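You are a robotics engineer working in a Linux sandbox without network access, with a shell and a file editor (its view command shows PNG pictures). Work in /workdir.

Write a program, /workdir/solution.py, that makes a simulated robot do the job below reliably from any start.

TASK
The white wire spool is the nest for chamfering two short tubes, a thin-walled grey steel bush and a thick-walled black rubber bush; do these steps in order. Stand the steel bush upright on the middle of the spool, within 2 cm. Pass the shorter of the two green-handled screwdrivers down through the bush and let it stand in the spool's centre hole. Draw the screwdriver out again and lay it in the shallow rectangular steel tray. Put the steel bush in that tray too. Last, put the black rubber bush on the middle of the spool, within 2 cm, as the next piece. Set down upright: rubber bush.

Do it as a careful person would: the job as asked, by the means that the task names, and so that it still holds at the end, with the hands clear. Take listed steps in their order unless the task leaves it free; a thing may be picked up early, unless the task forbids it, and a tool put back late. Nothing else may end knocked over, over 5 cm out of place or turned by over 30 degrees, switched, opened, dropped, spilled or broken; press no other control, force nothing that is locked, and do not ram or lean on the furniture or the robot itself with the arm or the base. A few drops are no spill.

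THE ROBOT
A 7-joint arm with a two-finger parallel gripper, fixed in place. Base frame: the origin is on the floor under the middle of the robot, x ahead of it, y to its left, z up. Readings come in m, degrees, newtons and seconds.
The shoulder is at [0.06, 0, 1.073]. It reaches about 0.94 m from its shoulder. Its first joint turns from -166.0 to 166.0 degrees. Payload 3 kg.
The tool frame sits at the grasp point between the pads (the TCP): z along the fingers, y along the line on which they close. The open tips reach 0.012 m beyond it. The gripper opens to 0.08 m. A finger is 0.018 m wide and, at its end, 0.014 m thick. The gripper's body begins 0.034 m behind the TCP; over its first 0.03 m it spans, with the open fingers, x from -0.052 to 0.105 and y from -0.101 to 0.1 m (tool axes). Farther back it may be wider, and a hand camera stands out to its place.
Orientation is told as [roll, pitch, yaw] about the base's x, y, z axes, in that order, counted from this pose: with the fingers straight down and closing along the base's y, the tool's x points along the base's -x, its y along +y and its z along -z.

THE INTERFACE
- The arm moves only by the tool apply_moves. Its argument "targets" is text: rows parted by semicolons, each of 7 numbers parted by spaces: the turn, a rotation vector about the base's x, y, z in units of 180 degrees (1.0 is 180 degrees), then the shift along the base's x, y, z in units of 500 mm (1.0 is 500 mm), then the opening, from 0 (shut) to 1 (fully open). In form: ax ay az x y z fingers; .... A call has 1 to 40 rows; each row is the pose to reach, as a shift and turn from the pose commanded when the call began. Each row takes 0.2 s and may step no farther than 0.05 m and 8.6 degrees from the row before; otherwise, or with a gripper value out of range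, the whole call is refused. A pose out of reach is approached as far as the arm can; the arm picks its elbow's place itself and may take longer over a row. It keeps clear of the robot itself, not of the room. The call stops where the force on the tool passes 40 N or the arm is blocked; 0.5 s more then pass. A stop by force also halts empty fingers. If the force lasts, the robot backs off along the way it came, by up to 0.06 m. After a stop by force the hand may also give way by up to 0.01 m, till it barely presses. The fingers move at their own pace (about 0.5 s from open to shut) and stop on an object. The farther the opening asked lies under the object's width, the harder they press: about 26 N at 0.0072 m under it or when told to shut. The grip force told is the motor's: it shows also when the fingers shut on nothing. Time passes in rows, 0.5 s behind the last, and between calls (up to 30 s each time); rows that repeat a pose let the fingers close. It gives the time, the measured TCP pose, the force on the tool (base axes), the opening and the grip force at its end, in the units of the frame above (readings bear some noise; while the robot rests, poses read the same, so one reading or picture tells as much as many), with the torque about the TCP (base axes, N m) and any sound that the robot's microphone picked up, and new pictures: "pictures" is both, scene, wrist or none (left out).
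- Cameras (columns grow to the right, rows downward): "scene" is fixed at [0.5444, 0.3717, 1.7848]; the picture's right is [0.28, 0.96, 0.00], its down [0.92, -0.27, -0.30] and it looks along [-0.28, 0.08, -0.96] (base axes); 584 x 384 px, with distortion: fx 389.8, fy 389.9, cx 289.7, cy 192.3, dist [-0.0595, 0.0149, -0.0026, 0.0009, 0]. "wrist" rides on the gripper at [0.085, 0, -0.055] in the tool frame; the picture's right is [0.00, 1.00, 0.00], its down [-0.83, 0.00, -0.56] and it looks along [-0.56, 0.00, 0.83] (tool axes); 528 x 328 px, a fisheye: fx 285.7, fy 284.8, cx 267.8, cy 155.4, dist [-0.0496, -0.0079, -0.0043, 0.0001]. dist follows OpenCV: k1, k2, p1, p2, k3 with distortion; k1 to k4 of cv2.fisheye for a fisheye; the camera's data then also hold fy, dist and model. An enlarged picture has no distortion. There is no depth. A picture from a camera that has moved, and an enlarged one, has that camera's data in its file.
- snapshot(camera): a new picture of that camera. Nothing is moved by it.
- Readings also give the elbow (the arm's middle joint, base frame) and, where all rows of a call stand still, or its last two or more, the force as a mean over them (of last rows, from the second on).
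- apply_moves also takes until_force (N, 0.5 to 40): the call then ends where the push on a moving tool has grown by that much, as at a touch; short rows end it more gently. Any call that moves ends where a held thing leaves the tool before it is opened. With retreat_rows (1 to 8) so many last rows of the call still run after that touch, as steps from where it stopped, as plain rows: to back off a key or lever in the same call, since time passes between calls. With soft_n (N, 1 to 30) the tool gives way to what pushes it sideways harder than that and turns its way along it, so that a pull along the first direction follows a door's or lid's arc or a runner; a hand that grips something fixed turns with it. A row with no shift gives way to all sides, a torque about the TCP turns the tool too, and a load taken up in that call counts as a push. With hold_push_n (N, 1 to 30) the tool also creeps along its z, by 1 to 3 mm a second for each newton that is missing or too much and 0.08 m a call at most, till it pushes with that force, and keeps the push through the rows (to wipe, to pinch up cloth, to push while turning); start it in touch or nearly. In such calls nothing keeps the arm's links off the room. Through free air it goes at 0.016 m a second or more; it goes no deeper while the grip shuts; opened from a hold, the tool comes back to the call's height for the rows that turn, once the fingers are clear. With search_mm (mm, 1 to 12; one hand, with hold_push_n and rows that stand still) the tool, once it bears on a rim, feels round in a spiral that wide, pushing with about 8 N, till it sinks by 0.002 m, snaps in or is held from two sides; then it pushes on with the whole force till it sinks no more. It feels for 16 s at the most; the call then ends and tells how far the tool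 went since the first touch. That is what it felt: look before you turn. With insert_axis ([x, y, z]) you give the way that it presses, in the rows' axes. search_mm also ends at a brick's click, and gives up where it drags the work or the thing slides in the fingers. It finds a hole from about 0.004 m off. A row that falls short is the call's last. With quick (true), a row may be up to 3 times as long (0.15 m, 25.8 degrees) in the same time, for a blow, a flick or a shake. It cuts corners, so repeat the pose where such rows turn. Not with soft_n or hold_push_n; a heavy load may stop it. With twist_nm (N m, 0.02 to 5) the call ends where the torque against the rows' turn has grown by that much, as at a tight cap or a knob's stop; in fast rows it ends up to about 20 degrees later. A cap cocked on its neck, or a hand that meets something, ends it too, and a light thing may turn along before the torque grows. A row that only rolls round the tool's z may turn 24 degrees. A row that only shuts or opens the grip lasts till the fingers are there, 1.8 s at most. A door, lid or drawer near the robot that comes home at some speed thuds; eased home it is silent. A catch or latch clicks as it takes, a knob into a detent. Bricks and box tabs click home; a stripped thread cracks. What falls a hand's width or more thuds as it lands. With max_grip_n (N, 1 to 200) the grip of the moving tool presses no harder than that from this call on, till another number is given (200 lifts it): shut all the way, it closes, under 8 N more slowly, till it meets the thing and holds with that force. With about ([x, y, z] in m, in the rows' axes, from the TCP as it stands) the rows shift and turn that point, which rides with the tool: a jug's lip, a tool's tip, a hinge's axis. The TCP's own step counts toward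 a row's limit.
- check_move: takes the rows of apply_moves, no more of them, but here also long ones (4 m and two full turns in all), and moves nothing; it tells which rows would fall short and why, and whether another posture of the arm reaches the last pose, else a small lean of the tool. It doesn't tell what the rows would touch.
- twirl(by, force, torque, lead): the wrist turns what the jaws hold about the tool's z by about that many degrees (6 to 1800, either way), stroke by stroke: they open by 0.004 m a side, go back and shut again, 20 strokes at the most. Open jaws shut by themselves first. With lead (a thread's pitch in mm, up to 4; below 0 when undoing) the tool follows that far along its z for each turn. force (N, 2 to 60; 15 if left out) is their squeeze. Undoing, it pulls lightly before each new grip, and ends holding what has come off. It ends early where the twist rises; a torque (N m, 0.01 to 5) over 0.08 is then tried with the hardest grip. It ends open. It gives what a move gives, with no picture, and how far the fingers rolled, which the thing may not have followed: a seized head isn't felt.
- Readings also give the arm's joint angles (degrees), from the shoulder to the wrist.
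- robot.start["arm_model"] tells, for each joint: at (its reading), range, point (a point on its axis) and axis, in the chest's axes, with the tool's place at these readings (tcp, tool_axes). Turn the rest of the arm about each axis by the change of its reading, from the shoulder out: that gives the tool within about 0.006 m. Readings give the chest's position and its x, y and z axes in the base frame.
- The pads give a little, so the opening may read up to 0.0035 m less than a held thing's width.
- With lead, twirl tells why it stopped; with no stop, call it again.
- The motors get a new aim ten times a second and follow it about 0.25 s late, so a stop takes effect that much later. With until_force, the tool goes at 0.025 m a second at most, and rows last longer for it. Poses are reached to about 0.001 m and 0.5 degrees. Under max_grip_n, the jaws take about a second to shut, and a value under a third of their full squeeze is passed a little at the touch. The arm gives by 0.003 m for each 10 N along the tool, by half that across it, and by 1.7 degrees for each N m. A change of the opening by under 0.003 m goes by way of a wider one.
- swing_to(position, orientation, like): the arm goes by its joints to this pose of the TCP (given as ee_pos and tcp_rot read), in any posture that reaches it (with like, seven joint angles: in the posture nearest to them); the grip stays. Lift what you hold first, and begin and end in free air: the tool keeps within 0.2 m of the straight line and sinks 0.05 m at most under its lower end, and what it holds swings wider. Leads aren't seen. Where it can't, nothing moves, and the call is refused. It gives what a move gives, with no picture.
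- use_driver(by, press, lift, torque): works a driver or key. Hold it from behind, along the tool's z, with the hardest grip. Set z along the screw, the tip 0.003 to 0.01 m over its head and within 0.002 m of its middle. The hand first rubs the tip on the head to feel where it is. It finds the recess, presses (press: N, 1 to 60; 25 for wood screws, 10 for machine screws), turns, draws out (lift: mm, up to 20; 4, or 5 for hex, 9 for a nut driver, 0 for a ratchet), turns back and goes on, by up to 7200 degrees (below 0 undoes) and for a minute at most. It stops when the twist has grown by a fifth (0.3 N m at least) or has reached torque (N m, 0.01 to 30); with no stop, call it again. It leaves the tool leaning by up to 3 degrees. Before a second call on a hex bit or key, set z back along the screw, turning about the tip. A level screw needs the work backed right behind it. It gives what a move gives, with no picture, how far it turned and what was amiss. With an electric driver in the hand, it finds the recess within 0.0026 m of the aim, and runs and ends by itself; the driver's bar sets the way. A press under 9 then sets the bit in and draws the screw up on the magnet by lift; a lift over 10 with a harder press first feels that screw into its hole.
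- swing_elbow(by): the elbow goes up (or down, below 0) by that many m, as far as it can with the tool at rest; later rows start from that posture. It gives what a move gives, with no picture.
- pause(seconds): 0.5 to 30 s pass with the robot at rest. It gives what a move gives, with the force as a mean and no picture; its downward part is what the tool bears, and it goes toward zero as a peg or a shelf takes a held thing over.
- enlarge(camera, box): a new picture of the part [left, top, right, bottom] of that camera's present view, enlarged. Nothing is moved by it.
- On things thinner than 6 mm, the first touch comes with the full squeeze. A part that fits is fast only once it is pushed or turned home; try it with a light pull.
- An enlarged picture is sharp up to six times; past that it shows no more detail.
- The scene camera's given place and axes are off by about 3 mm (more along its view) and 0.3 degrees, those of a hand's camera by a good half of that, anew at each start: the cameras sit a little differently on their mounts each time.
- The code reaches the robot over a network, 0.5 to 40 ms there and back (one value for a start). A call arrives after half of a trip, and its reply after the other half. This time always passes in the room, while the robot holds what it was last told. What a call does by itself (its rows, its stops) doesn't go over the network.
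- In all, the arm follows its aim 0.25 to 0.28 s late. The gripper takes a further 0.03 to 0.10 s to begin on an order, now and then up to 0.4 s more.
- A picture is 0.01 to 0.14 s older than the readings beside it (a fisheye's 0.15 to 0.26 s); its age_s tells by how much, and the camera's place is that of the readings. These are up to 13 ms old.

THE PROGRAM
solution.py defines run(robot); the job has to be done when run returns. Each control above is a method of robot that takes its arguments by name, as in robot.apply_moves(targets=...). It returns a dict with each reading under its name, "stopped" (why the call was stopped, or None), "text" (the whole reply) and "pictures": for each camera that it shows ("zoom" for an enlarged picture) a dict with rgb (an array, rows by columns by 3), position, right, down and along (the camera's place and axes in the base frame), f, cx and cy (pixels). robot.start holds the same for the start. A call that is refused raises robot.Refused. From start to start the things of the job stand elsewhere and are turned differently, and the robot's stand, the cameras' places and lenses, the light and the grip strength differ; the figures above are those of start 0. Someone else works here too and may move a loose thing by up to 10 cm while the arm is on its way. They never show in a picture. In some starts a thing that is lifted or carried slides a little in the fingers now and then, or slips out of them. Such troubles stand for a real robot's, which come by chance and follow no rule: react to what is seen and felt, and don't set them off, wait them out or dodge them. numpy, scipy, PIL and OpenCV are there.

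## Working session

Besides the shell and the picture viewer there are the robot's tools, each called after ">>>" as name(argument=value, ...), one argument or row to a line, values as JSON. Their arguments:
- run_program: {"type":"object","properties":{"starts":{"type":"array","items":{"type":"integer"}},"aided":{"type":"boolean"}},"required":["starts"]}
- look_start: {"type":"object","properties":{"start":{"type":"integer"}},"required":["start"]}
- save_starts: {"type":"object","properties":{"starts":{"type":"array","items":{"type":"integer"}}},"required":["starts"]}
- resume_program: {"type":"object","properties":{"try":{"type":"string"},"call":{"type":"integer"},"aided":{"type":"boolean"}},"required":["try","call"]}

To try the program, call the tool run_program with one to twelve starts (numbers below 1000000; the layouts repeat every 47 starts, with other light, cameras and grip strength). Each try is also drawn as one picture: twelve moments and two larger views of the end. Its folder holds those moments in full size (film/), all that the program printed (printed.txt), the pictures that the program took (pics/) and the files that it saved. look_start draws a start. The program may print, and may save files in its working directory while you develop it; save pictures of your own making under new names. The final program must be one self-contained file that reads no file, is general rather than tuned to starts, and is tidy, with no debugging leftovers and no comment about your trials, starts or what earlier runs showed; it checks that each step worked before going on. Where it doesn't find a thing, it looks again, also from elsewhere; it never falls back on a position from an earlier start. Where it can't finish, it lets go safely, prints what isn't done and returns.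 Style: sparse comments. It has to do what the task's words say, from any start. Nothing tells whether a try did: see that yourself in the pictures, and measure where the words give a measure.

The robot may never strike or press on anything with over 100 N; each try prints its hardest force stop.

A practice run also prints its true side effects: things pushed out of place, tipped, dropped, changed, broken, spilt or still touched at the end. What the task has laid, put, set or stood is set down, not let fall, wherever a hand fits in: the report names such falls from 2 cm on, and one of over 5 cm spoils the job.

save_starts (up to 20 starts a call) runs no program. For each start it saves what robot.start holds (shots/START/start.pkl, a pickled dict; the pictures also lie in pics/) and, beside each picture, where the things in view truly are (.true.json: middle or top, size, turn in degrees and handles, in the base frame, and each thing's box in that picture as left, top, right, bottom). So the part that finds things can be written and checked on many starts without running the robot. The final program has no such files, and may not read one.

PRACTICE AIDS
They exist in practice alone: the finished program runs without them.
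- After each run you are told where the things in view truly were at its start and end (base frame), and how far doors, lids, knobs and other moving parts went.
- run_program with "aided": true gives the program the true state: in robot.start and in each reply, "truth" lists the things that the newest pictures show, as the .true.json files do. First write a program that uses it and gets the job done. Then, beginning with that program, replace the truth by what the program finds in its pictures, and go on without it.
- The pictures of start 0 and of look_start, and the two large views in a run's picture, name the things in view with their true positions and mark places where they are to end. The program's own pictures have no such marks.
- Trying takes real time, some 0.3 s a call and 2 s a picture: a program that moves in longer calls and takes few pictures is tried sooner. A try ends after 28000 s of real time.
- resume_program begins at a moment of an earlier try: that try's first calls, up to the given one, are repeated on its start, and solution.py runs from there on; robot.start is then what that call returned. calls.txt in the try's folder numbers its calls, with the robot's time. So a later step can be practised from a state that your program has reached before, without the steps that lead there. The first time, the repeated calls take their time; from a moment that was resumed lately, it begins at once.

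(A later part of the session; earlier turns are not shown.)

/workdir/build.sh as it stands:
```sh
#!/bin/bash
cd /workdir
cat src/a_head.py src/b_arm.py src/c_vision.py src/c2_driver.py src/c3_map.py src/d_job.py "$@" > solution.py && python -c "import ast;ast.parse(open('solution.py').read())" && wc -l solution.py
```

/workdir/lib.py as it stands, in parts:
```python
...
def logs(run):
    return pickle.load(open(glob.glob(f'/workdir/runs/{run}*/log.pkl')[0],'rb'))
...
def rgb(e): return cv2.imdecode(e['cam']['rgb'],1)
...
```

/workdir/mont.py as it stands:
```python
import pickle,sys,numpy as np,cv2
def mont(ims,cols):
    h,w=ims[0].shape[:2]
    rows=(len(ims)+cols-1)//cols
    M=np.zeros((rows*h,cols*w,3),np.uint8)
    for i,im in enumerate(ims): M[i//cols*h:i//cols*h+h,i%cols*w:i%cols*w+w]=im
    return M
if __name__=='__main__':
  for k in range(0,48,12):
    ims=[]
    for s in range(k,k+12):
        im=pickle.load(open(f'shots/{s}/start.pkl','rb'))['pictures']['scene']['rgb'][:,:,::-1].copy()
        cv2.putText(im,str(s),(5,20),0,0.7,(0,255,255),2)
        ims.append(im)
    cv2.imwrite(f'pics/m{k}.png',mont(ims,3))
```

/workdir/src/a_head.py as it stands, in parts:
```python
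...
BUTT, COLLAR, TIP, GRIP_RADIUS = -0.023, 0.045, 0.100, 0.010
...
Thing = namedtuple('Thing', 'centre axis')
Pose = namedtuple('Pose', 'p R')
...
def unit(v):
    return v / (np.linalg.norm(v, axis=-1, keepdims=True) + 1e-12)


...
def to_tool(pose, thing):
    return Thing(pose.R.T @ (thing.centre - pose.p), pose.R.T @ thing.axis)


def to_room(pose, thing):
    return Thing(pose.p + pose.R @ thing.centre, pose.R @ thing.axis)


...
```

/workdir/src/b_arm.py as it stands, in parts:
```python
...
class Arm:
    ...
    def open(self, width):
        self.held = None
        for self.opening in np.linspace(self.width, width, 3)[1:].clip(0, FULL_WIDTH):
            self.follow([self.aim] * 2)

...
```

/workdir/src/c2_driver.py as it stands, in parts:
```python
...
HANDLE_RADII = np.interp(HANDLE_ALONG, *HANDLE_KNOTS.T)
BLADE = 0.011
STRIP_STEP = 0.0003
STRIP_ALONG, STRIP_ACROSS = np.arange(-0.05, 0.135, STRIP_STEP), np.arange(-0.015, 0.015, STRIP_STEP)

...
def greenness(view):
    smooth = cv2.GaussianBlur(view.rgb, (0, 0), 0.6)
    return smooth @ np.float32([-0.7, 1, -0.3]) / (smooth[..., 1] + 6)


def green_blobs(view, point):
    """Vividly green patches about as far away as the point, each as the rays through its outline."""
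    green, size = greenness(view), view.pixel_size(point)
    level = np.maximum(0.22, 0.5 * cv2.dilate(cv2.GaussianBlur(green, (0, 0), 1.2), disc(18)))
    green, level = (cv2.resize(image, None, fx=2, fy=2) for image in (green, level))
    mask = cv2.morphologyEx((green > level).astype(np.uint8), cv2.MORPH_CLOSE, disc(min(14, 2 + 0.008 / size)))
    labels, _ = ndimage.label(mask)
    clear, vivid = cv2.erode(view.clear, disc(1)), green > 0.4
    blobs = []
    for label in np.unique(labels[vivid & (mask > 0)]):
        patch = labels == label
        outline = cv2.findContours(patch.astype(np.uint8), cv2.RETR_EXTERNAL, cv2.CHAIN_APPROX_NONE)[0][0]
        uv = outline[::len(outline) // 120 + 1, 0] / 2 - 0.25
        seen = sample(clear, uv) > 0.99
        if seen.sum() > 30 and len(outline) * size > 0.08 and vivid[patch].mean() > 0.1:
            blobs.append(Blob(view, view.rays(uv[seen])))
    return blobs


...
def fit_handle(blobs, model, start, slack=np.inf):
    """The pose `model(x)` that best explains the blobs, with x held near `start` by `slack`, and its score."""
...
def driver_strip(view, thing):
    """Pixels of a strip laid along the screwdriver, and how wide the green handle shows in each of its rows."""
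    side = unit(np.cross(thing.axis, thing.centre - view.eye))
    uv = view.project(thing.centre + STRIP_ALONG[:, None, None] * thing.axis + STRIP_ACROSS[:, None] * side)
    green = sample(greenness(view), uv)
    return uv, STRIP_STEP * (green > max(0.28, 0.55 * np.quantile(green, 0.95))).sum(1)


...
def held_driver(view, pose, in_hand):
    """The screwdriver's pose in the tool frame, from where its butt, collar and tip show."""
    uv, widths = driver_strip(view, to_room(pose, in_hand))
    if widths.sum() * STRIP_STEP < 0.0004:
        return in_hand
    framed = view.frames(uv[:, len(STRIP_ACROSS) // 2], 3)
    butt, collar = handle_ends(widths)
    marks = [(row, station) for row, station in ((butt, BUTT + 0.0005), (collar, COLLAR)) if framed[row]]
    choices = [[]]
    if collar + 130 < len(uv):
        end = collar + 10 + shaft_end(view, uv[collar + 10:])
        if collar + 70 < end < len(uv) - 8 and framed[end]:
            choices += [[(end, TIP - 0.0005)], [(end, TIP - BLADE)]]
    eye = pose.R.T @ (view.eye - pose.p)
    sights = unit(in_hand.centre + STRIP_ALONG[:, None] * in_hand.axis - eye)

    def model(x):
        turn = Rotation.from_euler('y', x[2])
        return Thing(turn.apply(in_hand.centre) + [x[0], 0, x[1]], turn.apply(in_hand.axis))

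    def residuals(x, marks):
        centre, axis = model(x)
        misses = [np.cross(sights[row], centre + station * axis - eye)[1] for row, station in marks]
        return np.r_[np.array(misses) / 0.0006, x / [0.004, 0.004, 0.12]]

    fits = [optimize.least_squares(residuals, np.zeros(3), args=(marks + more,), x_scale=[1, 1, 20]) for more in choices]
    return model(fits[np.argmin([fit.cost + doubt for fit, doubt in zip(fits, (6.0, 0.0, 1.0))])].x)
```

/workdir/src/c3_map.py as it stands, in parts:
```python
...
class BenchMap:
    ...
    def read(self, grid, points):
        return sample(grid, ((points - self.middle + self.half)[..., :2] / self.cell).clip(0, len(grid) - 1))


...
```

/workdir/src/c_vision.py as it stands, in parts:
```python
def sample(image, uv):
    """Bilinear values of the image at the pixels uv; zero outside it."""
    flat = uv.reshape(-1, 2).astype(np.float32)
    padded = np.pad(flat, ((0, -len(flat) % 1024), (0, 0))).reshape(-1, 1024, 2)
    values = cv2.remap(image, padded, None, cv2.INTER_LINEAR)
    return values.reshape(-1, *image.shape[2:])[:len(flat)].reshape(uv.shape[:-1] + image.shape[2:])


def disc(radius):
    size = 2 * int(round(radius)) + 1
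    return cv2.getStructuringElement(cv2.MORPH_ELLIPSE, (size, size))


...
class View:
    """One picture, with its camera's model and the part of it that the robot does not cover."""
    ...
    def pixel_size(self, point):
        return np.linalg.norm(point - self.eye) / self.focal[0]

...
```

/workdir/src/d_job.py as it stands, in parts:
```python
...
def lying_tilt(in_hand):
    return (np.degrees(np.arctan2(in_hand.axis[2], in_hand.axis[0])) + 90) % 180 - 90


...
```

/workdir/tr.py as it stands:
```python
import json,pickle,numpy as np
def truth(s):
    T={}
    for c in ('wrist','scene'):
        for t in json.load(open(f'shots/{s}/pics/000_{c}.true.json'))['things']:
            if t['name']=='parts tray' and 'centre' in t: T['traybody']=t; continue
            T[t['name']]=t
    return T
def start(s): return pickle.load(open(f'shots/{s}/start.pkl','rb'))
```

View /workdir/pics/a.png

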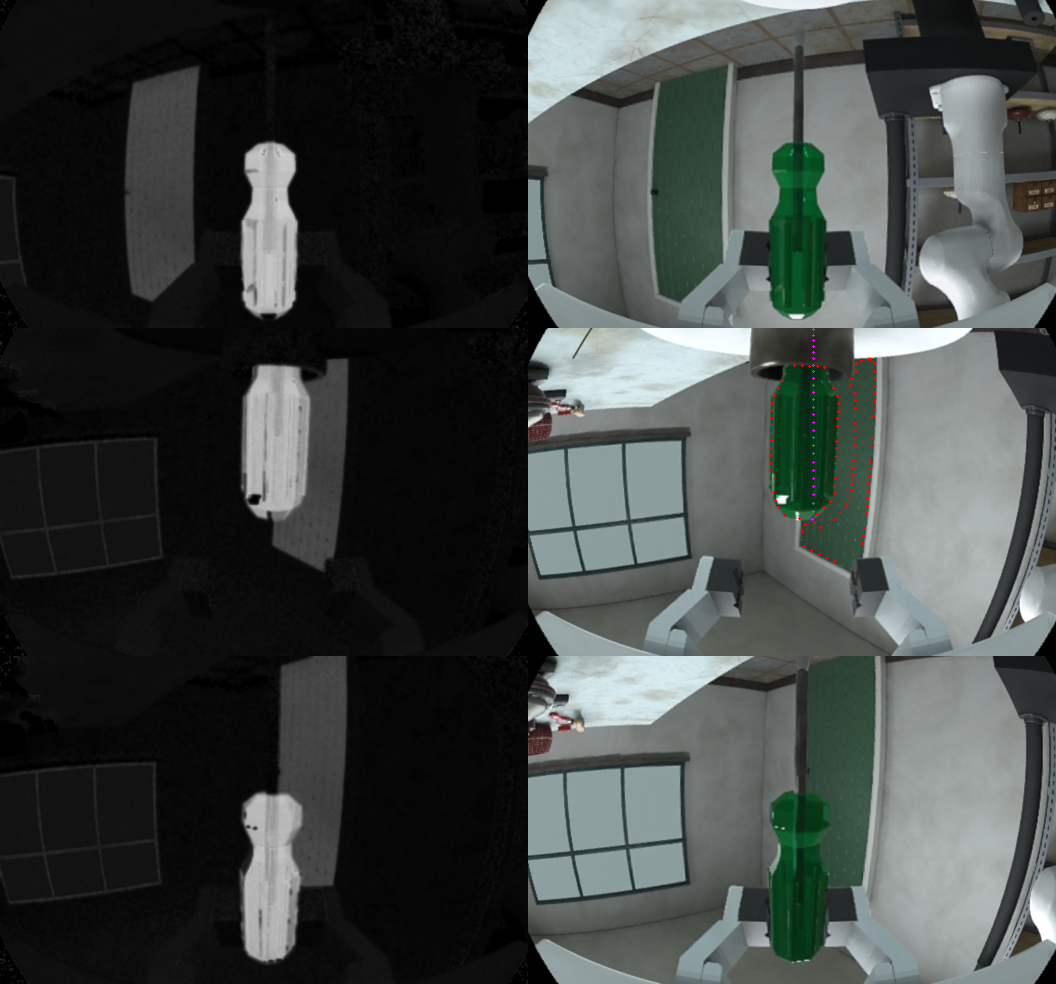

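```bash
cd /workdir && python - <<'E'
s=open('src/c2_driver.py').read()
s=s.replace('''    green, size = greenness(view), view.pixel_size(point)
    level = np.maximum(0.22, 0.5 * cv2.dilate(cv2.GaussianBlur(green, (0, 0), 1.2), disc(18)))
    green, level = (cv2.resize(image, None, fx=2, fy=2) for image in (green, level))
    mask = cv2.morphologyEx((green > level).astype''','''    green, size = cv2.resize(greenness(view), None, fx=2, fy=2), view.pixel_size(point)
    mask = cv2.morphologyEx((green > GREEN).astype''')
s=s.replace("green > 0.4\n","green > GREEN + 0.1\n")
s=s.replace("BLADE = 0.011\n","BLADE = 0.011\nGREEN = 0.36\n")
s=s.replace('''    green = sample(greenness(view), uv)
    return uv, STRIP_STEP * (green > max(0.28, 0.55 * np.quantile(green, 0.95))).sum(1)
''','''    green = sample(greenness(view), uv) > GREEN
    return uv, STRIP_STEP * np.sum((green.cumsum(1) > 0) & (green[:, ::-1].cumsum(1)[:, ::-1] > 0), 1)
''')
s=s.replace("    if collar + 130 < len(uv):","    if collar + 130 < len(uv) and view.axes[2, 2] < -0.7:")
open('src/c2_driver.py','w').write(s)
E
cat > t10.py <<'E'
from lib import *
def sil(e,ih):
    v=View('wrist',dict(e['cam'],rgb=rgb(e))); P=Pose(e['p'],e['R'])
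    bl=green_blobs(v,P.p); 
    def model(x):
        turn=Rotation.from_rotvec([0,x[3]*20,0])*Rotation.from_rotvec(np.cross(ih.axis,[0,1,0])*x[4]*20)
        return to_room(P,Thing(turn.apply(ih.centre)+x[:3],turn.apply(ih.axis)))
    s,t=max((fit_handle([b],model,np.zeros(5),0.01) for b in bl),key=lambda f:f[0])
    return s,to_tool(P,t)
if __name__=='__main__':
  L=logs('009')
  for i in (54,55,63,64):
    e=L[i]; ih=Thing(*e['in_hand']); ih=Thing(ih.centre*[1,0,1],unit(ih.axis*[1,0,1]))
    for d in (0,6,-6):
        r=Rotation.from_euler('y',d,degrees=True); g=Thing(r.apply(ih.centre),r.apply(ih.axis))
        s,h=sil(e,g); print(i,d,'%.2f'%s,h.centre*1e3,'%.1f'%lying_tilt(h),'tip',(h.centre+TIP*h.axis-ih.centre-TIP*ih.axis)*1e3)
E
python t8.py | cut -c1-1500; python t10.py
```

```text
54 [-23.6  44.8  98.8] False
    0 0 [-3.792  0.     4.395] 41.0 tip [-0.616  0.     0.273]
    0 0.005 [-3.89   0.     4.633] 41.0 tip [-0.761  0.     0.565]
    6 0 [-4.097  0.     4.641] 40.9 tip [-0.787  0.     0.363]
    6 0.005 [-3.671  0.     4.486] 41.1 tip [-0.639  0.     0.529]
    -6 0 [-3.482  0.     4.324] 41.4 tip [-0.798  0.     0.763]
    -6 0.005 [-3.454  0.     4.582] 41.5 tip [-0.861  0.     1.124]
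55 [-22.4  44.8  85.6] False
    0 0 [-4.639  0.     5.639] 39.9 tip [-0.299  0.     0.152]
    0 0.005 [-3.976  0.     5.938] 43.4 tip [-3.665  0.     4.975]
    6 0 [-4.371  0.     4.374] 35.4 tip [ 4.867  0.    -7.461]
    6 0.005 [-4.368  0.     5.155] 38.0 tip [ 2.08   0.    -2.937]
    -6 0 [-3.901  0.     5.984] 44.9 tip [-5.407  0.     6.892]
    -6 0.005 [-3.142  0.     6.193] 48.4 tip [-9.049  0.    11.256]
56 [-22.7  22.9  42.4] True
    0 0 [-13.369   0.     -1.601] 4.5 tip [ 13.998   0.    -63.446]
    0 0.005 [-9.542  0.    -3.983] 2.6 tip [ 18.029   0.    -69.086]
    6 0 [-12.594   0.     -2.194] 4.3 tip [ 14.8     0.    -64.396]
    6 0.005 [-8.918  0.    -4.349] 2.0 tip [ 18.695   0.    -70.512]
    -6 0 [-14.423   0.     -1.04 ] 5.7 tip [ 12.758   0.    -60.802]
    -6 0.005 [-10.072   0.     -3.599] 2.8 tip [ 17.483   0.    -68.37 ]
63 [-23.6  45.7  80.2] False
    0 0 [-1.732  0.     5.425] 21.9 tip [-0.35   0.     2.457]
    0 0.005 [-1.288  0.     4.894] 21.1 tip [0.601 0.    0.64 ]
    6 0 [-0.546  0.     4.222] 19.5 tip [ 2.338  0.    -2.725]
    6 0.005 [0.05  0.    3.667] 18.7 tip [ 3.344  0.    -4.463]
    -6 0 [-2.897  0.     6.865] 24.6 tip [-3.375  0.     8.228]
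    -6 0.005 [-2.382  0.     6.547] 24.2 tip [-2.603  0.     7.344]
64 [-24.8  45.4  89.5] False
    0 0 [-1.828  0.     4.806] 22.7 tip [-0.988  0.     3.159]
    0 0.005 [-1.189  0.     4.463] 22.1 tip [0.083 0.    1.769]
    6 0 [-0.644  0.     3.556] 20.3 tip [ 1.738  0.    -2.003]
    6 0.005 [-0.114  0.     3.171] 19.4 tip [ 2.812  0.    -3.894]
    -6 0 [-2.927  0.     6.148] 25.6 tip [-4.177  0.     9.157]
    -6 0.005 [-2.467  0.     5.895] 25.4 tip [-3.553  0.     8.561]
52 1.02 0.00 [0.309 0.628 0.   ] [-0.432  0.902  0.   ]
53 1.00 0.00 [0.36  0.834 0.   ] [-0.428  0.904  0.   ]
57 0.44 0.84 [0.47  0.792 0.021] [ 0.111 -0.055 -0.992]
59 0.46 0.85 [0.342 0.609 0.395] [ 0.052 -0.027 -0.998]
60 0.70 0.81 [ 0.78  -0.797  0.393] [ 0.048 -0.034 -0.998]
61 0.46 0.85 [1.689 0.817 0.387] [ 0.055 -0.026 -0.998]
62 0.78 0.80 [ 0.865 -0.8    0.28 ] [ 0.067 -0.051 -0.996]
65 0.99 0.00 [0.429 0.609 0.   ] [1.   0.02 0.  ]
80 0.97 0.00 [0.431 1.227 0.   ] [1.    0.024 0.   ]
81 0.95 -0.49 [0.439 0.209 0.   ] [1.    0.019 0.   ]
0 0.73 bg 0.01 [(0.96, 5), (0.73, 661)] | 1 0.64 bg 0.04 [(0.65, 4)] | 2 0.69 bg 0.04 [(0.91, 7)] | 3 0.59 bg 0.06 [(0.72, 670), (0.7, 5)] | 4 0.64 bg 0.02 [(0.74, 5)] | 5 0.69 bg 0.02 [(0.82, 7), (0.56, 647)] | 6 0.66 bg 0.04 [(0.72, 11)] | 7 0.66 bg 0.04 [(0.93, 5), (0.49, 750)] | 8 0.78 bg 0.06 [(1.02, 4)] | 9 0.74 bg 0.03 [(1.01, 4)] | 10 0.72 bg 0.02 [(1.0, 3)] | 11 0.73 bg 0.02 [(1.03, 8)] | 12 0.72 bg 0.04 [(0.98, 5)] | 13 0.75 bg 0.02 [(0.52, 675), (1.0, 5)] | 14 0.74 bg 0.03 [(1.01, 3)] | 15 0.74 bg 0.04 [(0.96, 6)] | 16 0.66 bg 0.04 [(0.55, 25), (0.54, 16)] | 17 0.71 bg 0.02 [(0.95, 7)] | 18 0.76 bg 0.04 [(1.01, 7)] | 19 0.74 bg 0.06 [(1.01, 4)] | 20 0.72 bg 0.06 [(1.0, 2)] | 21 0.71 bg 0.06 [(0.98, 6)] | 22 0.73 bg 0.02 [(1.01, 10)] | 23 0.71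 bg 0.03 [(0.98, 1)] | 24 0.73 bg 0.03 [(0.94, 11), (0.5, 632)] | 25 0.74 bg 0.06 [(1.02, 4)] | 26 0.66 bg 0.04 [(0.76, 4)] | 27 0.77 bg -0.00 [(1.02, 4)] | 28 0.68 bg 0.03 [(0.87, 8)] | 29 0.71 bg 0.06 [(0.93, 11), (0.51, 588)] | 30 0.72 bg 0.05 [(1.0, 7)] | 31 0.68 bg 0.03 [(0.81, 653)] | 32 0.72 bg 0.04 [(1.02, 7)] | 33 0.73 bg 0.03 [(0.91, 10), (0.47, 640)] | 34 0.70 bg 0.03 [(1.03, 2)] | 35 0.70 bg -0.00 [(0.97, 6)] | 36 0.74 bg 0.04 [(1.0, 13)] | 37 0.70 bg -0.03 [(0.78, 7), (0.49, 540)] | 38 0.72 bg 0.05 [(0.77, 2)] | 39 0.75 bg 0.04 [(0.53, 622), (0.91, 3)] | 40 0.67 bg 0.02 [(0.86, 2), (0.8, 662)] | 41 0.68 bg 0.05 [(0.65, 2)] | 42 0.72 bg 0.03 [(1.02, 1)] | 43 0.70 bg 0.02 [(0.92, 6)] | 44 0.78 bg 0.01 [(1.01, 9)] | 4
54 0 0.99 [-2.517  0.637  5.68 ] 46.5 tip [-5.986  1.706  8.496]
54 6 0.98 [-2.771  0.636  5.628] 44.9 tip [-4.312  1.672  6.563]
54 -6 0.99 [-2.408  0.639  5.7  ] 47.2 tip [-6.798  1.72   9.38 ]
55 0 0.96 [-3.922 -0.141  6.771] 43.8 tip [-4.133  0.902  6.349]
55 6 0.96 [-3.984 -0.14   6.746] 43.3 tip [-3.57   0.893  5.666]
55 -6 0.96 [-3.881 -0.141  6.784] 44.2 tip [-4.542  0.898  6.827]
63 0 0.91 [-2.177  0.732  8.352] 21.0 tip [-0.262  3.602  3.915]
63 6 0.91 [-2.153  0.732  8.32 ] 20.8 tip [-0.134  3.601  3.613]
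63 -6 0.91 [-2.207  0.731  8.377] 21.1 tip [-0.362  3.606  4.122]
64 0 0.92 [-0.289 -0.215  5.979] 18.7 tip [ 3.006  1.617 -2.205]
64 6 0.92 [-0.262 -0.216  5.949] 18.6 tip [ 3.12   1.608 -2.496]
64 -6 0.92 [-0.314 -0.215  6.017] 18.9 tip [ 2.87   1.625 -1.843]
```

```bash
cd /workdir && python - <<'E'
s=open('src/c2_driver.py').read()
s=s.replace("    mask = cv2.morphologyEx((green > GREEN).astype","    level = 0.26 if view.camera == 'scene' else GREEN\n    mask = cv2.morphologyEx((green > level).astype")
s=s.replace("green > GREEN + 0.1\n","green > level + 0.1\n")
open('src/c2_driver.py','w').write(s)
E
python t8.py | tail -1 | cut -c1-2600; ./build.sh src/t_log.py
```

```text
0 0.73 bg 0.01 [(0.99, 6), (0.63, 704)] | 1 0.64 bg 0.04 [(1.01, 2)] | 2 0.69 bg 0.04 [(1.01, 5)] | 3 0.59 bg 0.06 [(0.56, 666), (0.91, 3)] | 4 0.64 bg 0.02 [(0.97, 10)] | 5 0.69 bg 0.02 [(1.01, 9), (0.43, 649)] | 6 0.66 bg 0.04 [(0.96, 7), (0.76, 585)] | 7 0.66 bg 0.04 [(0.96, 4), (0.4, 751)] | 8 0.78 bg 0.06 [(1.02, 3)] | 9 0.74 bg 0.03 [(1.02, 4)] | 10 0.72 bg 0.02 [(1.0, 3)] | 11 0.73 bg 0.02 [(1.03, 8)] | 12 0.72 bg 0.04 [(1.01, 6)] | 13 0.75 bg 0.02 [(0.43, 730), (1.0, 5)] | 14 0.74 bg 0.03 [(1.01, 3)] | 15 0.74 bg 0.04 [(0.99, 6)] | 16 0.66 bg 0.04 [(1.02, 3)] | 17 0.71 bg 0.02 [(0.97, 7)] | 18 0.76 bg 0.04 [(1.01, 6)] | 19 0.74 bg 0.06 [(1.01, 3)] | 20 0.72 bg 0.06 [(1.03, 2)] | 21 0.71 bg 0.06 [(0.97, 6)] | 22 0.73 bg 0.02 [(1.0, 10)] | 23 0.71 bg 0.03 [(1.0, 2)] | 24 0.73 bg 0.03 [(0.95, 11), (0.37, 634)] | 25 0.74 bg 0.06 [(1.03, 4)] | 26 0.66 bg 0.04 [(0.99, 8)] | 27 0.77 bg -0.00 [(1.02, 4)] | 28 0.68 bg 0.03 [(1.0, 8)] | 29 0.71 bg 0.06 [(0.97, 13), (0.39, 587)] | 30 0.72 bg 0.05 [(1.03, 7)] | 31 0.68 bg 0.03 [(0.78, 651)] | 32 0.72 bg 0.04 [(1.02, 7)] | 33 0.73 bg 0.03 [(0.98, 10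), (0.41, 642)] | 34 0.70 bg 0.03 [(1.03, 3)] | 35 0.70 bg -0.00 [(1.05, 5)] | 36 0.74 bg 0.04 [(1.01, 13)] | 37 0.70 bg -0.03 [(1.01, 9), (0.42, 539)] | 38 0.72 bg 0.05 [(1.0, 2)] | 39 0.75 bg 0.04 [(0.42, 662), (0.98, 1)] | 40 0.67 bg 0.02 [(0.99, 4), (0.65, 660)] | 41 0.68 bg 0.05 [(0.92, 2), (0.7, 487)] | 42 0.72 bg 0.03 [(1.01, 1)] | 43 0.70 bg 0.02 [(1.01, 6)] | 44 0.78 bg 0.01 [(1.01, 9)] | 45 0.67 bg 0.02 [(0.99, 6), (0.55, 634)] | 46 0.73 bg 0.06 [(0.99, 2)] | 47 0.71 bg 0.03 [(1.01, 7), (0.54, 657)] | 48 0.68 bg 0.01 [(1.01, 7)] | 49 0.74 bg 0.05 [(1.02, 2)] | 50 0.71 bg 0.06 [(1.03, 6)] | 51 0.68 bg 0.05 [(0.96, 6), (0.36, 676)] | 52 0.77 bg 0.04 [(1.0, 5), (0.4, 659)] | 53 0.74 bg 0.06 [(1.03, 1)] | 54 0.72 bg 0.02 [(1.02, 8)] | 55 0.71 bg 0.05 [(1.01, 2), (0.58, 679)] | 56 0.70 bg 0.03 [(1.02, 6)] | 57 0.68 bg 0.04 [(0.85, 6)] | 58 0.70 bg 0.06 [(1.02, 3)] | 59 0.71 bg 0.03 [(0.97, 0)] | 
1619 solution.py
```

>>> run_program(
  starts=[2,6,17,31],
  aided=true,
)

```text
start 2: the program ran to its end; ended at 298 s after 229 calls; force stops 0; side effects: none; picture: runs/010_start2/film.png
truly, at the start (base frame, m): steel bush middle [0.214, 0.63, 0.77], turned 165.0 degrees; winding wire spool middle [0.33, 0.53, 0.787], turned -78.0 degrees; short screwdriver middle [0.043, 0.788, 0.77], turned -48.0 degrees; parts tray top [0.417, 0.72, 0.764], turned -44.0 degrees; hard rubber bush middle [0.569, 0.313, 0.773], turned -126.0 degrees; winding wire middle [0.292, 0.661, 0.775]
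truly, at the end (base frame, m): steel bush middle [0.416, 0.774, 0.774], turned -45.0 degrees; winding wire spool middle [0.33, 0.53, 0.787], turned -78.0 degrees; short screwdriver middle [0.433, 0.703, 0.774], turned -19.0 degrees; parts tray top [0.417, 0.72, 0.764], turned -44.0 degrees; hard rubber bush middle [0.331, 0.533, 0.828], turned -96.0 degrees; parts tray middle [0.417, 0.72, 0.772], turned -44.0 degrees; winding wire middle [0.292, 0.661, 0.775]; finned motor housing middle [0.62, 0.924, 0.827], turned 135.0 degrees; thin screwdriver middle [0.421, 0.952, 0.766], turned -98.0 degrees; slot insulating paper middle [0.645, 0.769, 0.76], its own corners [[0.688, 0.791, 0.76], [0.614, 0.806, 0.76], [0.602, 0.748, 0.76], [0.675, 0.732, 0.76]], 100% lying open; hexagonal pot middle [0.373, 1.031, 0.78], turned 141.0 degrees; leather wallet middle [0.736, 0.718, 0.774], turned 121.0 degrees; combination pliers handle middle [0.256, 1.044, 0.767], turned to 0.0 degrees (shut 0.0, open 32.0); combination pliers middle [0.238, 1.035, 0.767], turned -99.0 degrees; plastic tub middle [0.679, 0.523, 0.803], turned 135.0 degrees; grey fan top cover middle [0.132, 1.011, 0.833], turned 175.0 degrees
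truly, parts that move: combination pliers handle turns from 0 (shut) to 32 (open) degrees: 0 at the start, 0 to 0 on the way, 0 at the end; tare key slides from 0 (shut) to 2 (open) mm: -0 at the start, -0 to -0 on the way, -0 at the end
the short screwdriver slipped out of the fingers; trying again
the short screwdriver slipped out of the fingers; trying again

start 6: the program ran to its end; ended at 507 s after 397 calls; force stops 0; side effects: wire tail was pushed out of place; picture: runs/010_start6/film.png
truly, at the start (base frame, m): steel bush middle [0.303, 0.552, 0.77], turned -35.0 degrees; winding wire spool middle [0.257, 0.445, 0.787], turned -168.0 degrees; short screwdriver middle [0.215, 0.607, 0.77], turned 78.0 degrees; parts tray top [0.539, 0.629, 0.764], turned 47.0 degrees; hard rubber bush middle [0.472, 0.22, 0.773], turned -156.0 degrees
truly, at the end (base frame, m): steel bush middle [0.546, 0.577, 0.774], turned -124.0 degrees; winding wire spool middle [0.421, 0.518, 0.787], turned -150.0 degrees; short screwdriver middle [0.541, 0.63, 0.774], turned 48.0 degrees; parts tray top [0.54, 0.63, 0.764], turned 47.0 degrees; hard rubber bush middle [0.423, 0.517, 0.828], turned -126.0 degrees; winding wire middle [0.509, 0.553, 0.784]; parts tray middle [0.54, 0.63, 0.772], turned 47.0 degrees; plastic tub middle [0.75, 0.453, 0.803], turned 135.0 degrees; slot insulating paper middle [0.716, 0.699, 0.76], its own corners [[0.758, 0.72, 0.76], [0.685, 0.736, 0.76], [0.673, 0.677, 0.76], [0.746, 0.662, 0.76]], 100% lying open; finned motor housing middle [0.691, 0.853, 0.827], turned 135.0 degrees
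truly, parts that move: combination pliers handle turns from 0 (shut) to 32 (open) degrees: 0 at the start, 0 to 0 on the way, 0 at the end
the fingers did not get the short screwdriver; trying again
the screwdriver did not go through the bush into the hole; trying again
the screwdriver did not go through the bush into the hole; trying again
the screwdriver did not go through the bush into the hole; trying again
the screwdriver did not go through the bush into the hole; trying again
the screwdriver did not go through the bush into the hole; trying again
the screwdriver did not go through the bush into the hole; trying again
the screwdriver did not go through the bush into the hole; trying again
the screwdriver did not go through the bush into the hole; trying again

start 17: the program ran to its end; ended at 566 s after 453 calls; force stops 0; side effects: none; picture: runs/010_start17/film.png
truly, at the start (base frame, m): steel bush middle [0.057, 0.875, 0.77], turned 179.0 degrees; winding wire spool middle [0.326, 0.486, 0.787], turned -137.0 degrees; short screwdriver middle [0.026, 0.738, 0.77], turned 19.0 degrees; parts tray top [0.505, 0.723, 0.764], turned -3.0 degrees; hard rubber bush middle [0.559, 0.486, 0.773], turned 5.0 degrees
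truly, at the end (base frame, m): steel bush middle [0.537, 0.681, 0.774], turned -63.0 degrees; winding wire spool middle [0.326, 0.486, 0.787], turned -137.0 degrees; short screwdriver middle [0.502, 0.72, 0.774], turned 21.0 degrees; parts tray top [0.505, 0.723, 0.764], turned -3.0 degrees; hard rubber bush middle [0.329, 0.486, 0.828], turned 19.0 degrees; parts tray middle [0.505, 0.723, 0.772], turned -3.0 degrees; winding wire middle [0.344, 0.594, 0.776]; slot insulating paper middle [0.68, 0.805, 0.76], its own corners [[0.723, 0.826, 0.76], [0.65, 0.842, 0.76], [0.637, 0.783, 0.76], [0.711, 0.768, 0.76]], 100% lying open; plastic tub middle [0.714, 0.559, 0.803], turned 135.0 degrees; finned motor housing middle [0.655, 0.959, 0.827], turned 135.0 degrees; leather wallet middle [0.771, 0.753, 0.774], turned 121.0 degrees; thin screwdriver middle [0.456, 0.988, 0.766], turned -98.0 degrees; hexagonal pot middle [0.409, 1.066, 0.78], turned 141.0 degrees
truly, parts that move: combination pliers handle turns from 0 (shut) to 32 (open) degrees: 0 at the start, 0 to 0 on the way, 0 at the end; tare key slides from 0 (shut) to 2 (open) mm: -0 at the start, -0 to -0 on the way, -0 at the end
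the screwdriver did not go through the bush into the hole; trying again
the screwdriver did not go through the bush into the hole; trying again
the screwdriver did not go through the bush into the hole; trying again
the screwdriver did not go through the bush into the hole; trying again
the screwdriver did not go through the bush into the hole; trying again
the screwdriver did not go through the bush into the hole; trying again
the screwdriver did not go through the bush into the hole; trying again

start 31: the program ran to its end; ended at 654 s after 464 calls; force stops 0; side effects: bush tipped; bush was dropped, not set down; steel bush was let fall 7 cm into its place; picture: runs/010_start31/film.png
truly, at the start (base frame, m): steel bush middle [0.122, 0.781, 0.77], turned -16.0 degrees; winding wire spool middle [0.431, 0.437, 0.788], turned 170.0 degrees; short screwdriver middle [0.067, 0.612, 0.77], turned 171.0 degrees; parts tray top [0.403, 0.7, 0.764], turned -45.0 degrees; hard rubber bush middle [0.591, 0.386, 0.773], turned 54.0 degrees; winding wire middle [0.469, 0.495, 0.768]; parts tray middle [0.403, 0.7, 0.772], turned -45.0 degrees
truly, at the end (base frame, m): steel bush middle [0.408, 0.529, 0.775], turned -91.0 degrees; winding wire spool middle [0.431, 0.437, 0.788], turned 170.0 degrees; short screwdriver middle [0.402, 0.699, 0.774], turned -19.0 degrees; parts tray top [0.403, 0.7, 0.764], turned -45.0 degrees; hard rubber bush middle [0.591, 0.386, 0.773], turned 54.0 degrees; parts tray middle [0.403, 0.7, 0.772], turned -45.0 degrees; winding wire middle [0.469, 0.495, 0.768]; grey fan top cover middle [0.167, 0.976, 0.833], turned 175.0 degrees; thin screwdriver middle [0.456, 0.917, 0.766], turned -98.0 degrees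; grey fan stator middle [0.167, 0.976, 0.853], turned 175.0 degrees
truly, parts that move: combination pliers handle turns from 0 (shut) to 32 (open) degrees: 0 at the start, 0 to 0 on the way, 0 at the end; tare key slides from 0 (shut) to 2 (open) mm: -0 at the start, -0 to -0 on the way, -0 at the end
the steel bush slipped out of the fingers; trying again
the screwdriver did not go through the bush into the hole; trying again
the screwdriver did not go through the bush into the hole; trying again
the screwdriver did not go through the bush into the hole; trying again
the screwdriver did not go through the bush into the hole; trying again
the screwdriver did not go through the bush into the hole; trying again
the screwdriver did not go through the bush into the hole; trying again
the steel bush slipped out of the fingers; trying again
no hand pose is both in reach and clear; trying again
no hand pose is both in reach and clear; trying again
no hand pose is both in reach and clear; trying again
no hand pose is both in reach and clear; trying again
no hand pose is both in reach and clear; trying again
no hand pose is both in reach and clear; trying again
no hand pose is both in reach and clear; trying again
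no hand pose is both in reach and clear; trying again
no hand pose is both in reach and clear; trying again
no hand pose is both in reach and clear; trying again
no hand pose is both in reach and clear; trying again
no hand pose is both in reach and clear; trying again
no hand pose is both in reach and clear; trying again
no hand pose is both in reach and clear; trying again
no hand pose is both in reach and clear; trying again
no hand pose is both in reach and clear; trying again
no hand pose is both in reach and clear; trying again
no hand pose is both in reach and clear; trying again
no hand pose is both in reach and clear; trying again
no hand pose is both in reach and clear; trying again
no hand pose is both in reach and clear; trying again
Not done: put the steel bush in the tray.
Not done: stand the rubber bush on the spool.
```

```bash
cd /workdir && grep -v -E "find_spool|find_tray|grasp cost|  bush #|   lying|still " runs/010_start6/log.txt | cut -c1-190 | head -90
```

```text
   0.0   find spool #-1 True [0.259 0.44  0.815]  [ 2.  -4.9] tilt 0 [0.76, 0.815]
   0.0   find tray #-1 True [0.533 0.63  0.785] [0.692 0.722 0.   ] [-6.3  1.3] tilt None None
   0.0   find driver #-1 True [0.21  0.564 0.77 ] [0.22  0.975 0.   ] [ 3.9 -5.9  0. ] tilt 0 [0.76, 0.78]
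   0.0   survey ['spool', 'tray', 'steel', 'rubber', 'driver'] missing [] [('spool', array([ 2. , -4.9])), ('tray', array([-6.3,  1.3])), ('steel', array([ 2.8, -3.3,  0. ])), ('rubber', arr
   0.0 look spool (8s)
   7.2   find spool #4 True [0.254 0.446 0.815]  [-3.2  1.3] tilt 0 [0.76, 0.815]
   7.2 pick steel on_spool (13s)
   7.2 look steel (14s)
  10.0   find steel #6 True [0.302 0.554 0.77 ] [0. 0. 1.] [-1.2  2.3  0. ] tilt 0 [0.76, 0.78]
  12.4   find steel #7 True [0.302 0.553 0.77 ] [0. 0. 1.] [-1.2  1.5  0. ] tilt 0 [0.76, 0.78]
  18.6   lower False 0.3 mm above end
  20.2   grip 0.0321 [-2.076  0.     6.61 ] [ 0.21  -0.    -0.978]
  21.9 put on_spool spool (35s)
  24.9   inhand steel #8 w 0.0321 [-2.076  0.     6.61 ] ang -77.9 toolerr (array([ 0.569, -0.318,  0.43 ]), 'tilt', 0, [0.866, 0.886])
  24.9   find spool #8 True [0.253 0.445 0.815]  [-3.7  0.5] tilt 0 [0.76, 0.815]
  30.9    STOP stopped in row 8: the force on the tool changed by [0.2528, 0.4453, 0.8334] [-0.3, -0.5, 0.9] 0.0318
  30.9   lower True 13.5 mm above end
  30.9 let_go (54s)
  36.0 look steel (60s)
  37.4   find spool #9 True [0.253 0.447 0.815]  [-3.6  1.8] tilt 0 [0.76, 0.815]
  37.4   find steel #10 True [0.25  0.452 0.825] [0. 0. 1.] [-1.5  1.5  0. ] tilt 0 [0.815, 0.835]
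  37.4 pick steel on_spool (65s)
  37.4 look steel (65s)
  40.1   find spool #11 True [0.254 0.444 0.815]  [-3.2 -0.7] tilt 0 [0.76, 0.815]
  40.1   find steel #12 True [0.249 0.451 0.825] [0. 0. 1.] [-1.9  0.8  0. ] tilt 0 [0.815, 0.835]
  42.1   find steel #13 True [0.249 0.45  0.825] [0. 0. 1.] [-2.1  0.   0. ] tilt 0 [0.815, 0.835]
  47.4   lower False -0.4 mm above end
  49.0   grip 0.0319 [0.52  0.    4.707] [-0.002  0.    -1.   ]
  50.7 put on_spool spool (84s)
  51.8   inhand steel #14 w 0.0319 [0.52  0.    4.707] ang -90.1 toolerr (array([ 1.344, -0.208, -0.301]), 'tilt', 0, [0.863, 0.883])
  51.8   find spool #14 True [0.251 0.44  0.815]  [-4.2 -0.2] tilt 4 [0.759, 0.823]
  59.0    STOP stopped in row 10: the force on the tool changed b [0.2507, 0.4386, 0.8296] [0.1, 0.7, 0.2] 0.0319
  59.0   lower True 11.9 mm above end
  59.0 let_go (104s)
  64.5 look steel (112s)
  66.0   find spool #15 True [0.248 0.437 0.815]  [-3.  -0.3] tilt 0 [0.76, 0.815]
  66.0   find steel #16 True [0.248 0.443 0.825] [0. 0. 1.] [-1.7  1.6  0. ] tilt 0 [0.815, 0.835]
  66.0 pick driver in_hole (116s)
  66.0 look driver (116s)
  76.9   find driver #17 True [0.209 0.569 0.77 ] [0.205 0.979 0.   ] [ 1.5 -0.5  0. ] tilt 0 [0.76, 0.78]
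  79.0   find driver #18 True [0.226 0.569 0.77 ] [0.206 0.979 0.   ] [-43.3  -0.    0. ] tilt 0 [0.76, 0.78]
  86.2   lower False -0.5 mm above end
  90.0 recover the fingers did not get the short screwdriver (138s)
  91.7 look steel (140s)
  95.0   find spool #19 True [0.251 0.438 0.815]  [0.1 1.1] tilt 0 [0.76, 0.815]
  95.0   find steel #20 True [0.251 0.442 0.825] [0. 0. 1.] [1.4 1.2 0. ] tilt 0 [0.815, 0.835]
  95.0 pick driver in_hole (145s)
  95.0 look driver (145s)
  98.3   find driver #21 True [0.302 0.572 0.77 ] [0.274 0.962 0.   ] [0.5 1.2 0. ] tilt 0 [0.76, 0.78]
 100.8   find driver #22 True [0.302 0.571 0.77 ] [0.271 0.963 0.   ] [0.3 0.5 0. ] tilt 0 [0.76, 0.78]
 103.8   find driver #23 True [0.302 0.572 0.77 ] [0.273 0.962 0.   ] [0.5 0.8 0. ] tilt 0 [0.76, 0.78]
 110.9   lower False 1.1 mm above end
 112.4   grip 0.0189 [-2.794 -0.     7.392] [0.94  0.    0.342]
 114.2     handle_ends [-20.3  46.9]
 114.2   inhand driver #24 w 0.0184 [-2.46   0.     9.822] ang 22.8 toolerr (array([  7.763,  -0.438, -11.646]), 'tilt', 13, [0.769, 0.815])
 114.2 stand_driver (167s)
 120.6     handle_ends [-20.3  45.4]
 120.6   inhand driver #25 w 0.0184 [-2.404  0.    11.049] ang 20.7 toolerr (array([  7.452,  -1.007, -12.054]), 'tilt', 100, [0.862, 0.987])
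 128.7    STOP stopped in row 18: the force on the tool changed b [0.2608, 0.4409, 0.912] [0.3, -0.1, 0.7] 0.0184
 128.7   lower True 62.3 mm above end
 131.2 recover the screwdriver did not go through the bush into the hole (186s)
 133.0 look steel (187s)
 137.6   find spool #26 True [0.251 0.44  0.815]  [-0.1  2.7] tilt 0 [0.76, 0.815]
 137.6   find steel #27 True [0.25  0.441 0.825] [0. 0. 1.] [0.2 0.  0. ] tilt 0 [0.815, 0.835]
 137.6 stand_driver (195s)
 142.2     handle_ends [-21.5  45.4]
 142.2   inhand driver #28 w 0.0184 [-2.127  0.    11.539] ang 20.1 toolerr (array([  6.217,  -0.022, -10.735]), 'tilt', 100, [0.86, 0.985])
 150.5    STOP stopped in row 19: the force on the tool changed b [0.261, 0.4364, 0.9106] [-1.0, -0.6, 0.5] 0.0184
 150.5   lower True 61.5 mm above end
 153.0 recover the screwdriver did not go through the bush into the hole (213s)
 154.6 look steel (215s)
 159.7   find spool #29 True [0.251 0.44  0.815]  [-0.1  2.7] tilt 0 [0.76, 0.815]
 159.7   find steel #30 True [0.25  0.441 0.825] [0. 0. 1.] [-0.   0.2  0. ] tilt 0 [0.815, 0.835]
 159.7 stand_driver (224s)
 164.6     handle_ends [-21.5  45.7]
 164.6   inhand driver #31 w 0.0184 [-1.537  0.    11.964] ang 19.7 toolerr (array([  8.416,  -0.311, -13.687]), 'tilt', 104, [0.861, 0.985])
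 171.4    STOP stopped in row 17: the force on the tool changed b [0.2598, 0.4357, 0.915] [-0.8, 0.0, 0.5] 0.0184
 171.4   lower True 63.6 mm above end
 174.0 recover the screwdriver did not go through the bush into the hole (240s)
 175.7 look steel (243s)
 180.9   find spool #32 True [0.251 0.44  0.815]  [-0.2  3. ] tilt 0 [0.76, 0.815]
 180.9   find steel #33 True [0.25  0.441 0.825] [0. 0. 1.] [-0.1 -0.1  0. ] tilt 0 [0.815, 0.835]
 180.9 stand_driver (253s)
 185.7     handle_ends [-19.4  47.2]
 185.7   inhand driver #34 w 0.0184 [ 0.347  0.    13.256] ang 18.6 toolerr (array([  8.217,  -0.572, -13.668]), 'tilt', 103, [0.861, 0.985])
 193.3    STOP stopped in row 16: the force on the tool changed b [0.2612, 0.4365, 0.9152] [-1.0, -0.2, 0.4] 0.0184
 193.3   lower True 64.6 mm above end
 195.6 recover the screwdriver did not go through the bush into the hole (273s)
 197.2 look steel (275s)
 202.5   find spool #35 True [0.251 0.439 0.815]  [-0.1  2.5] tilt 0 [0.76, 0.815]
```

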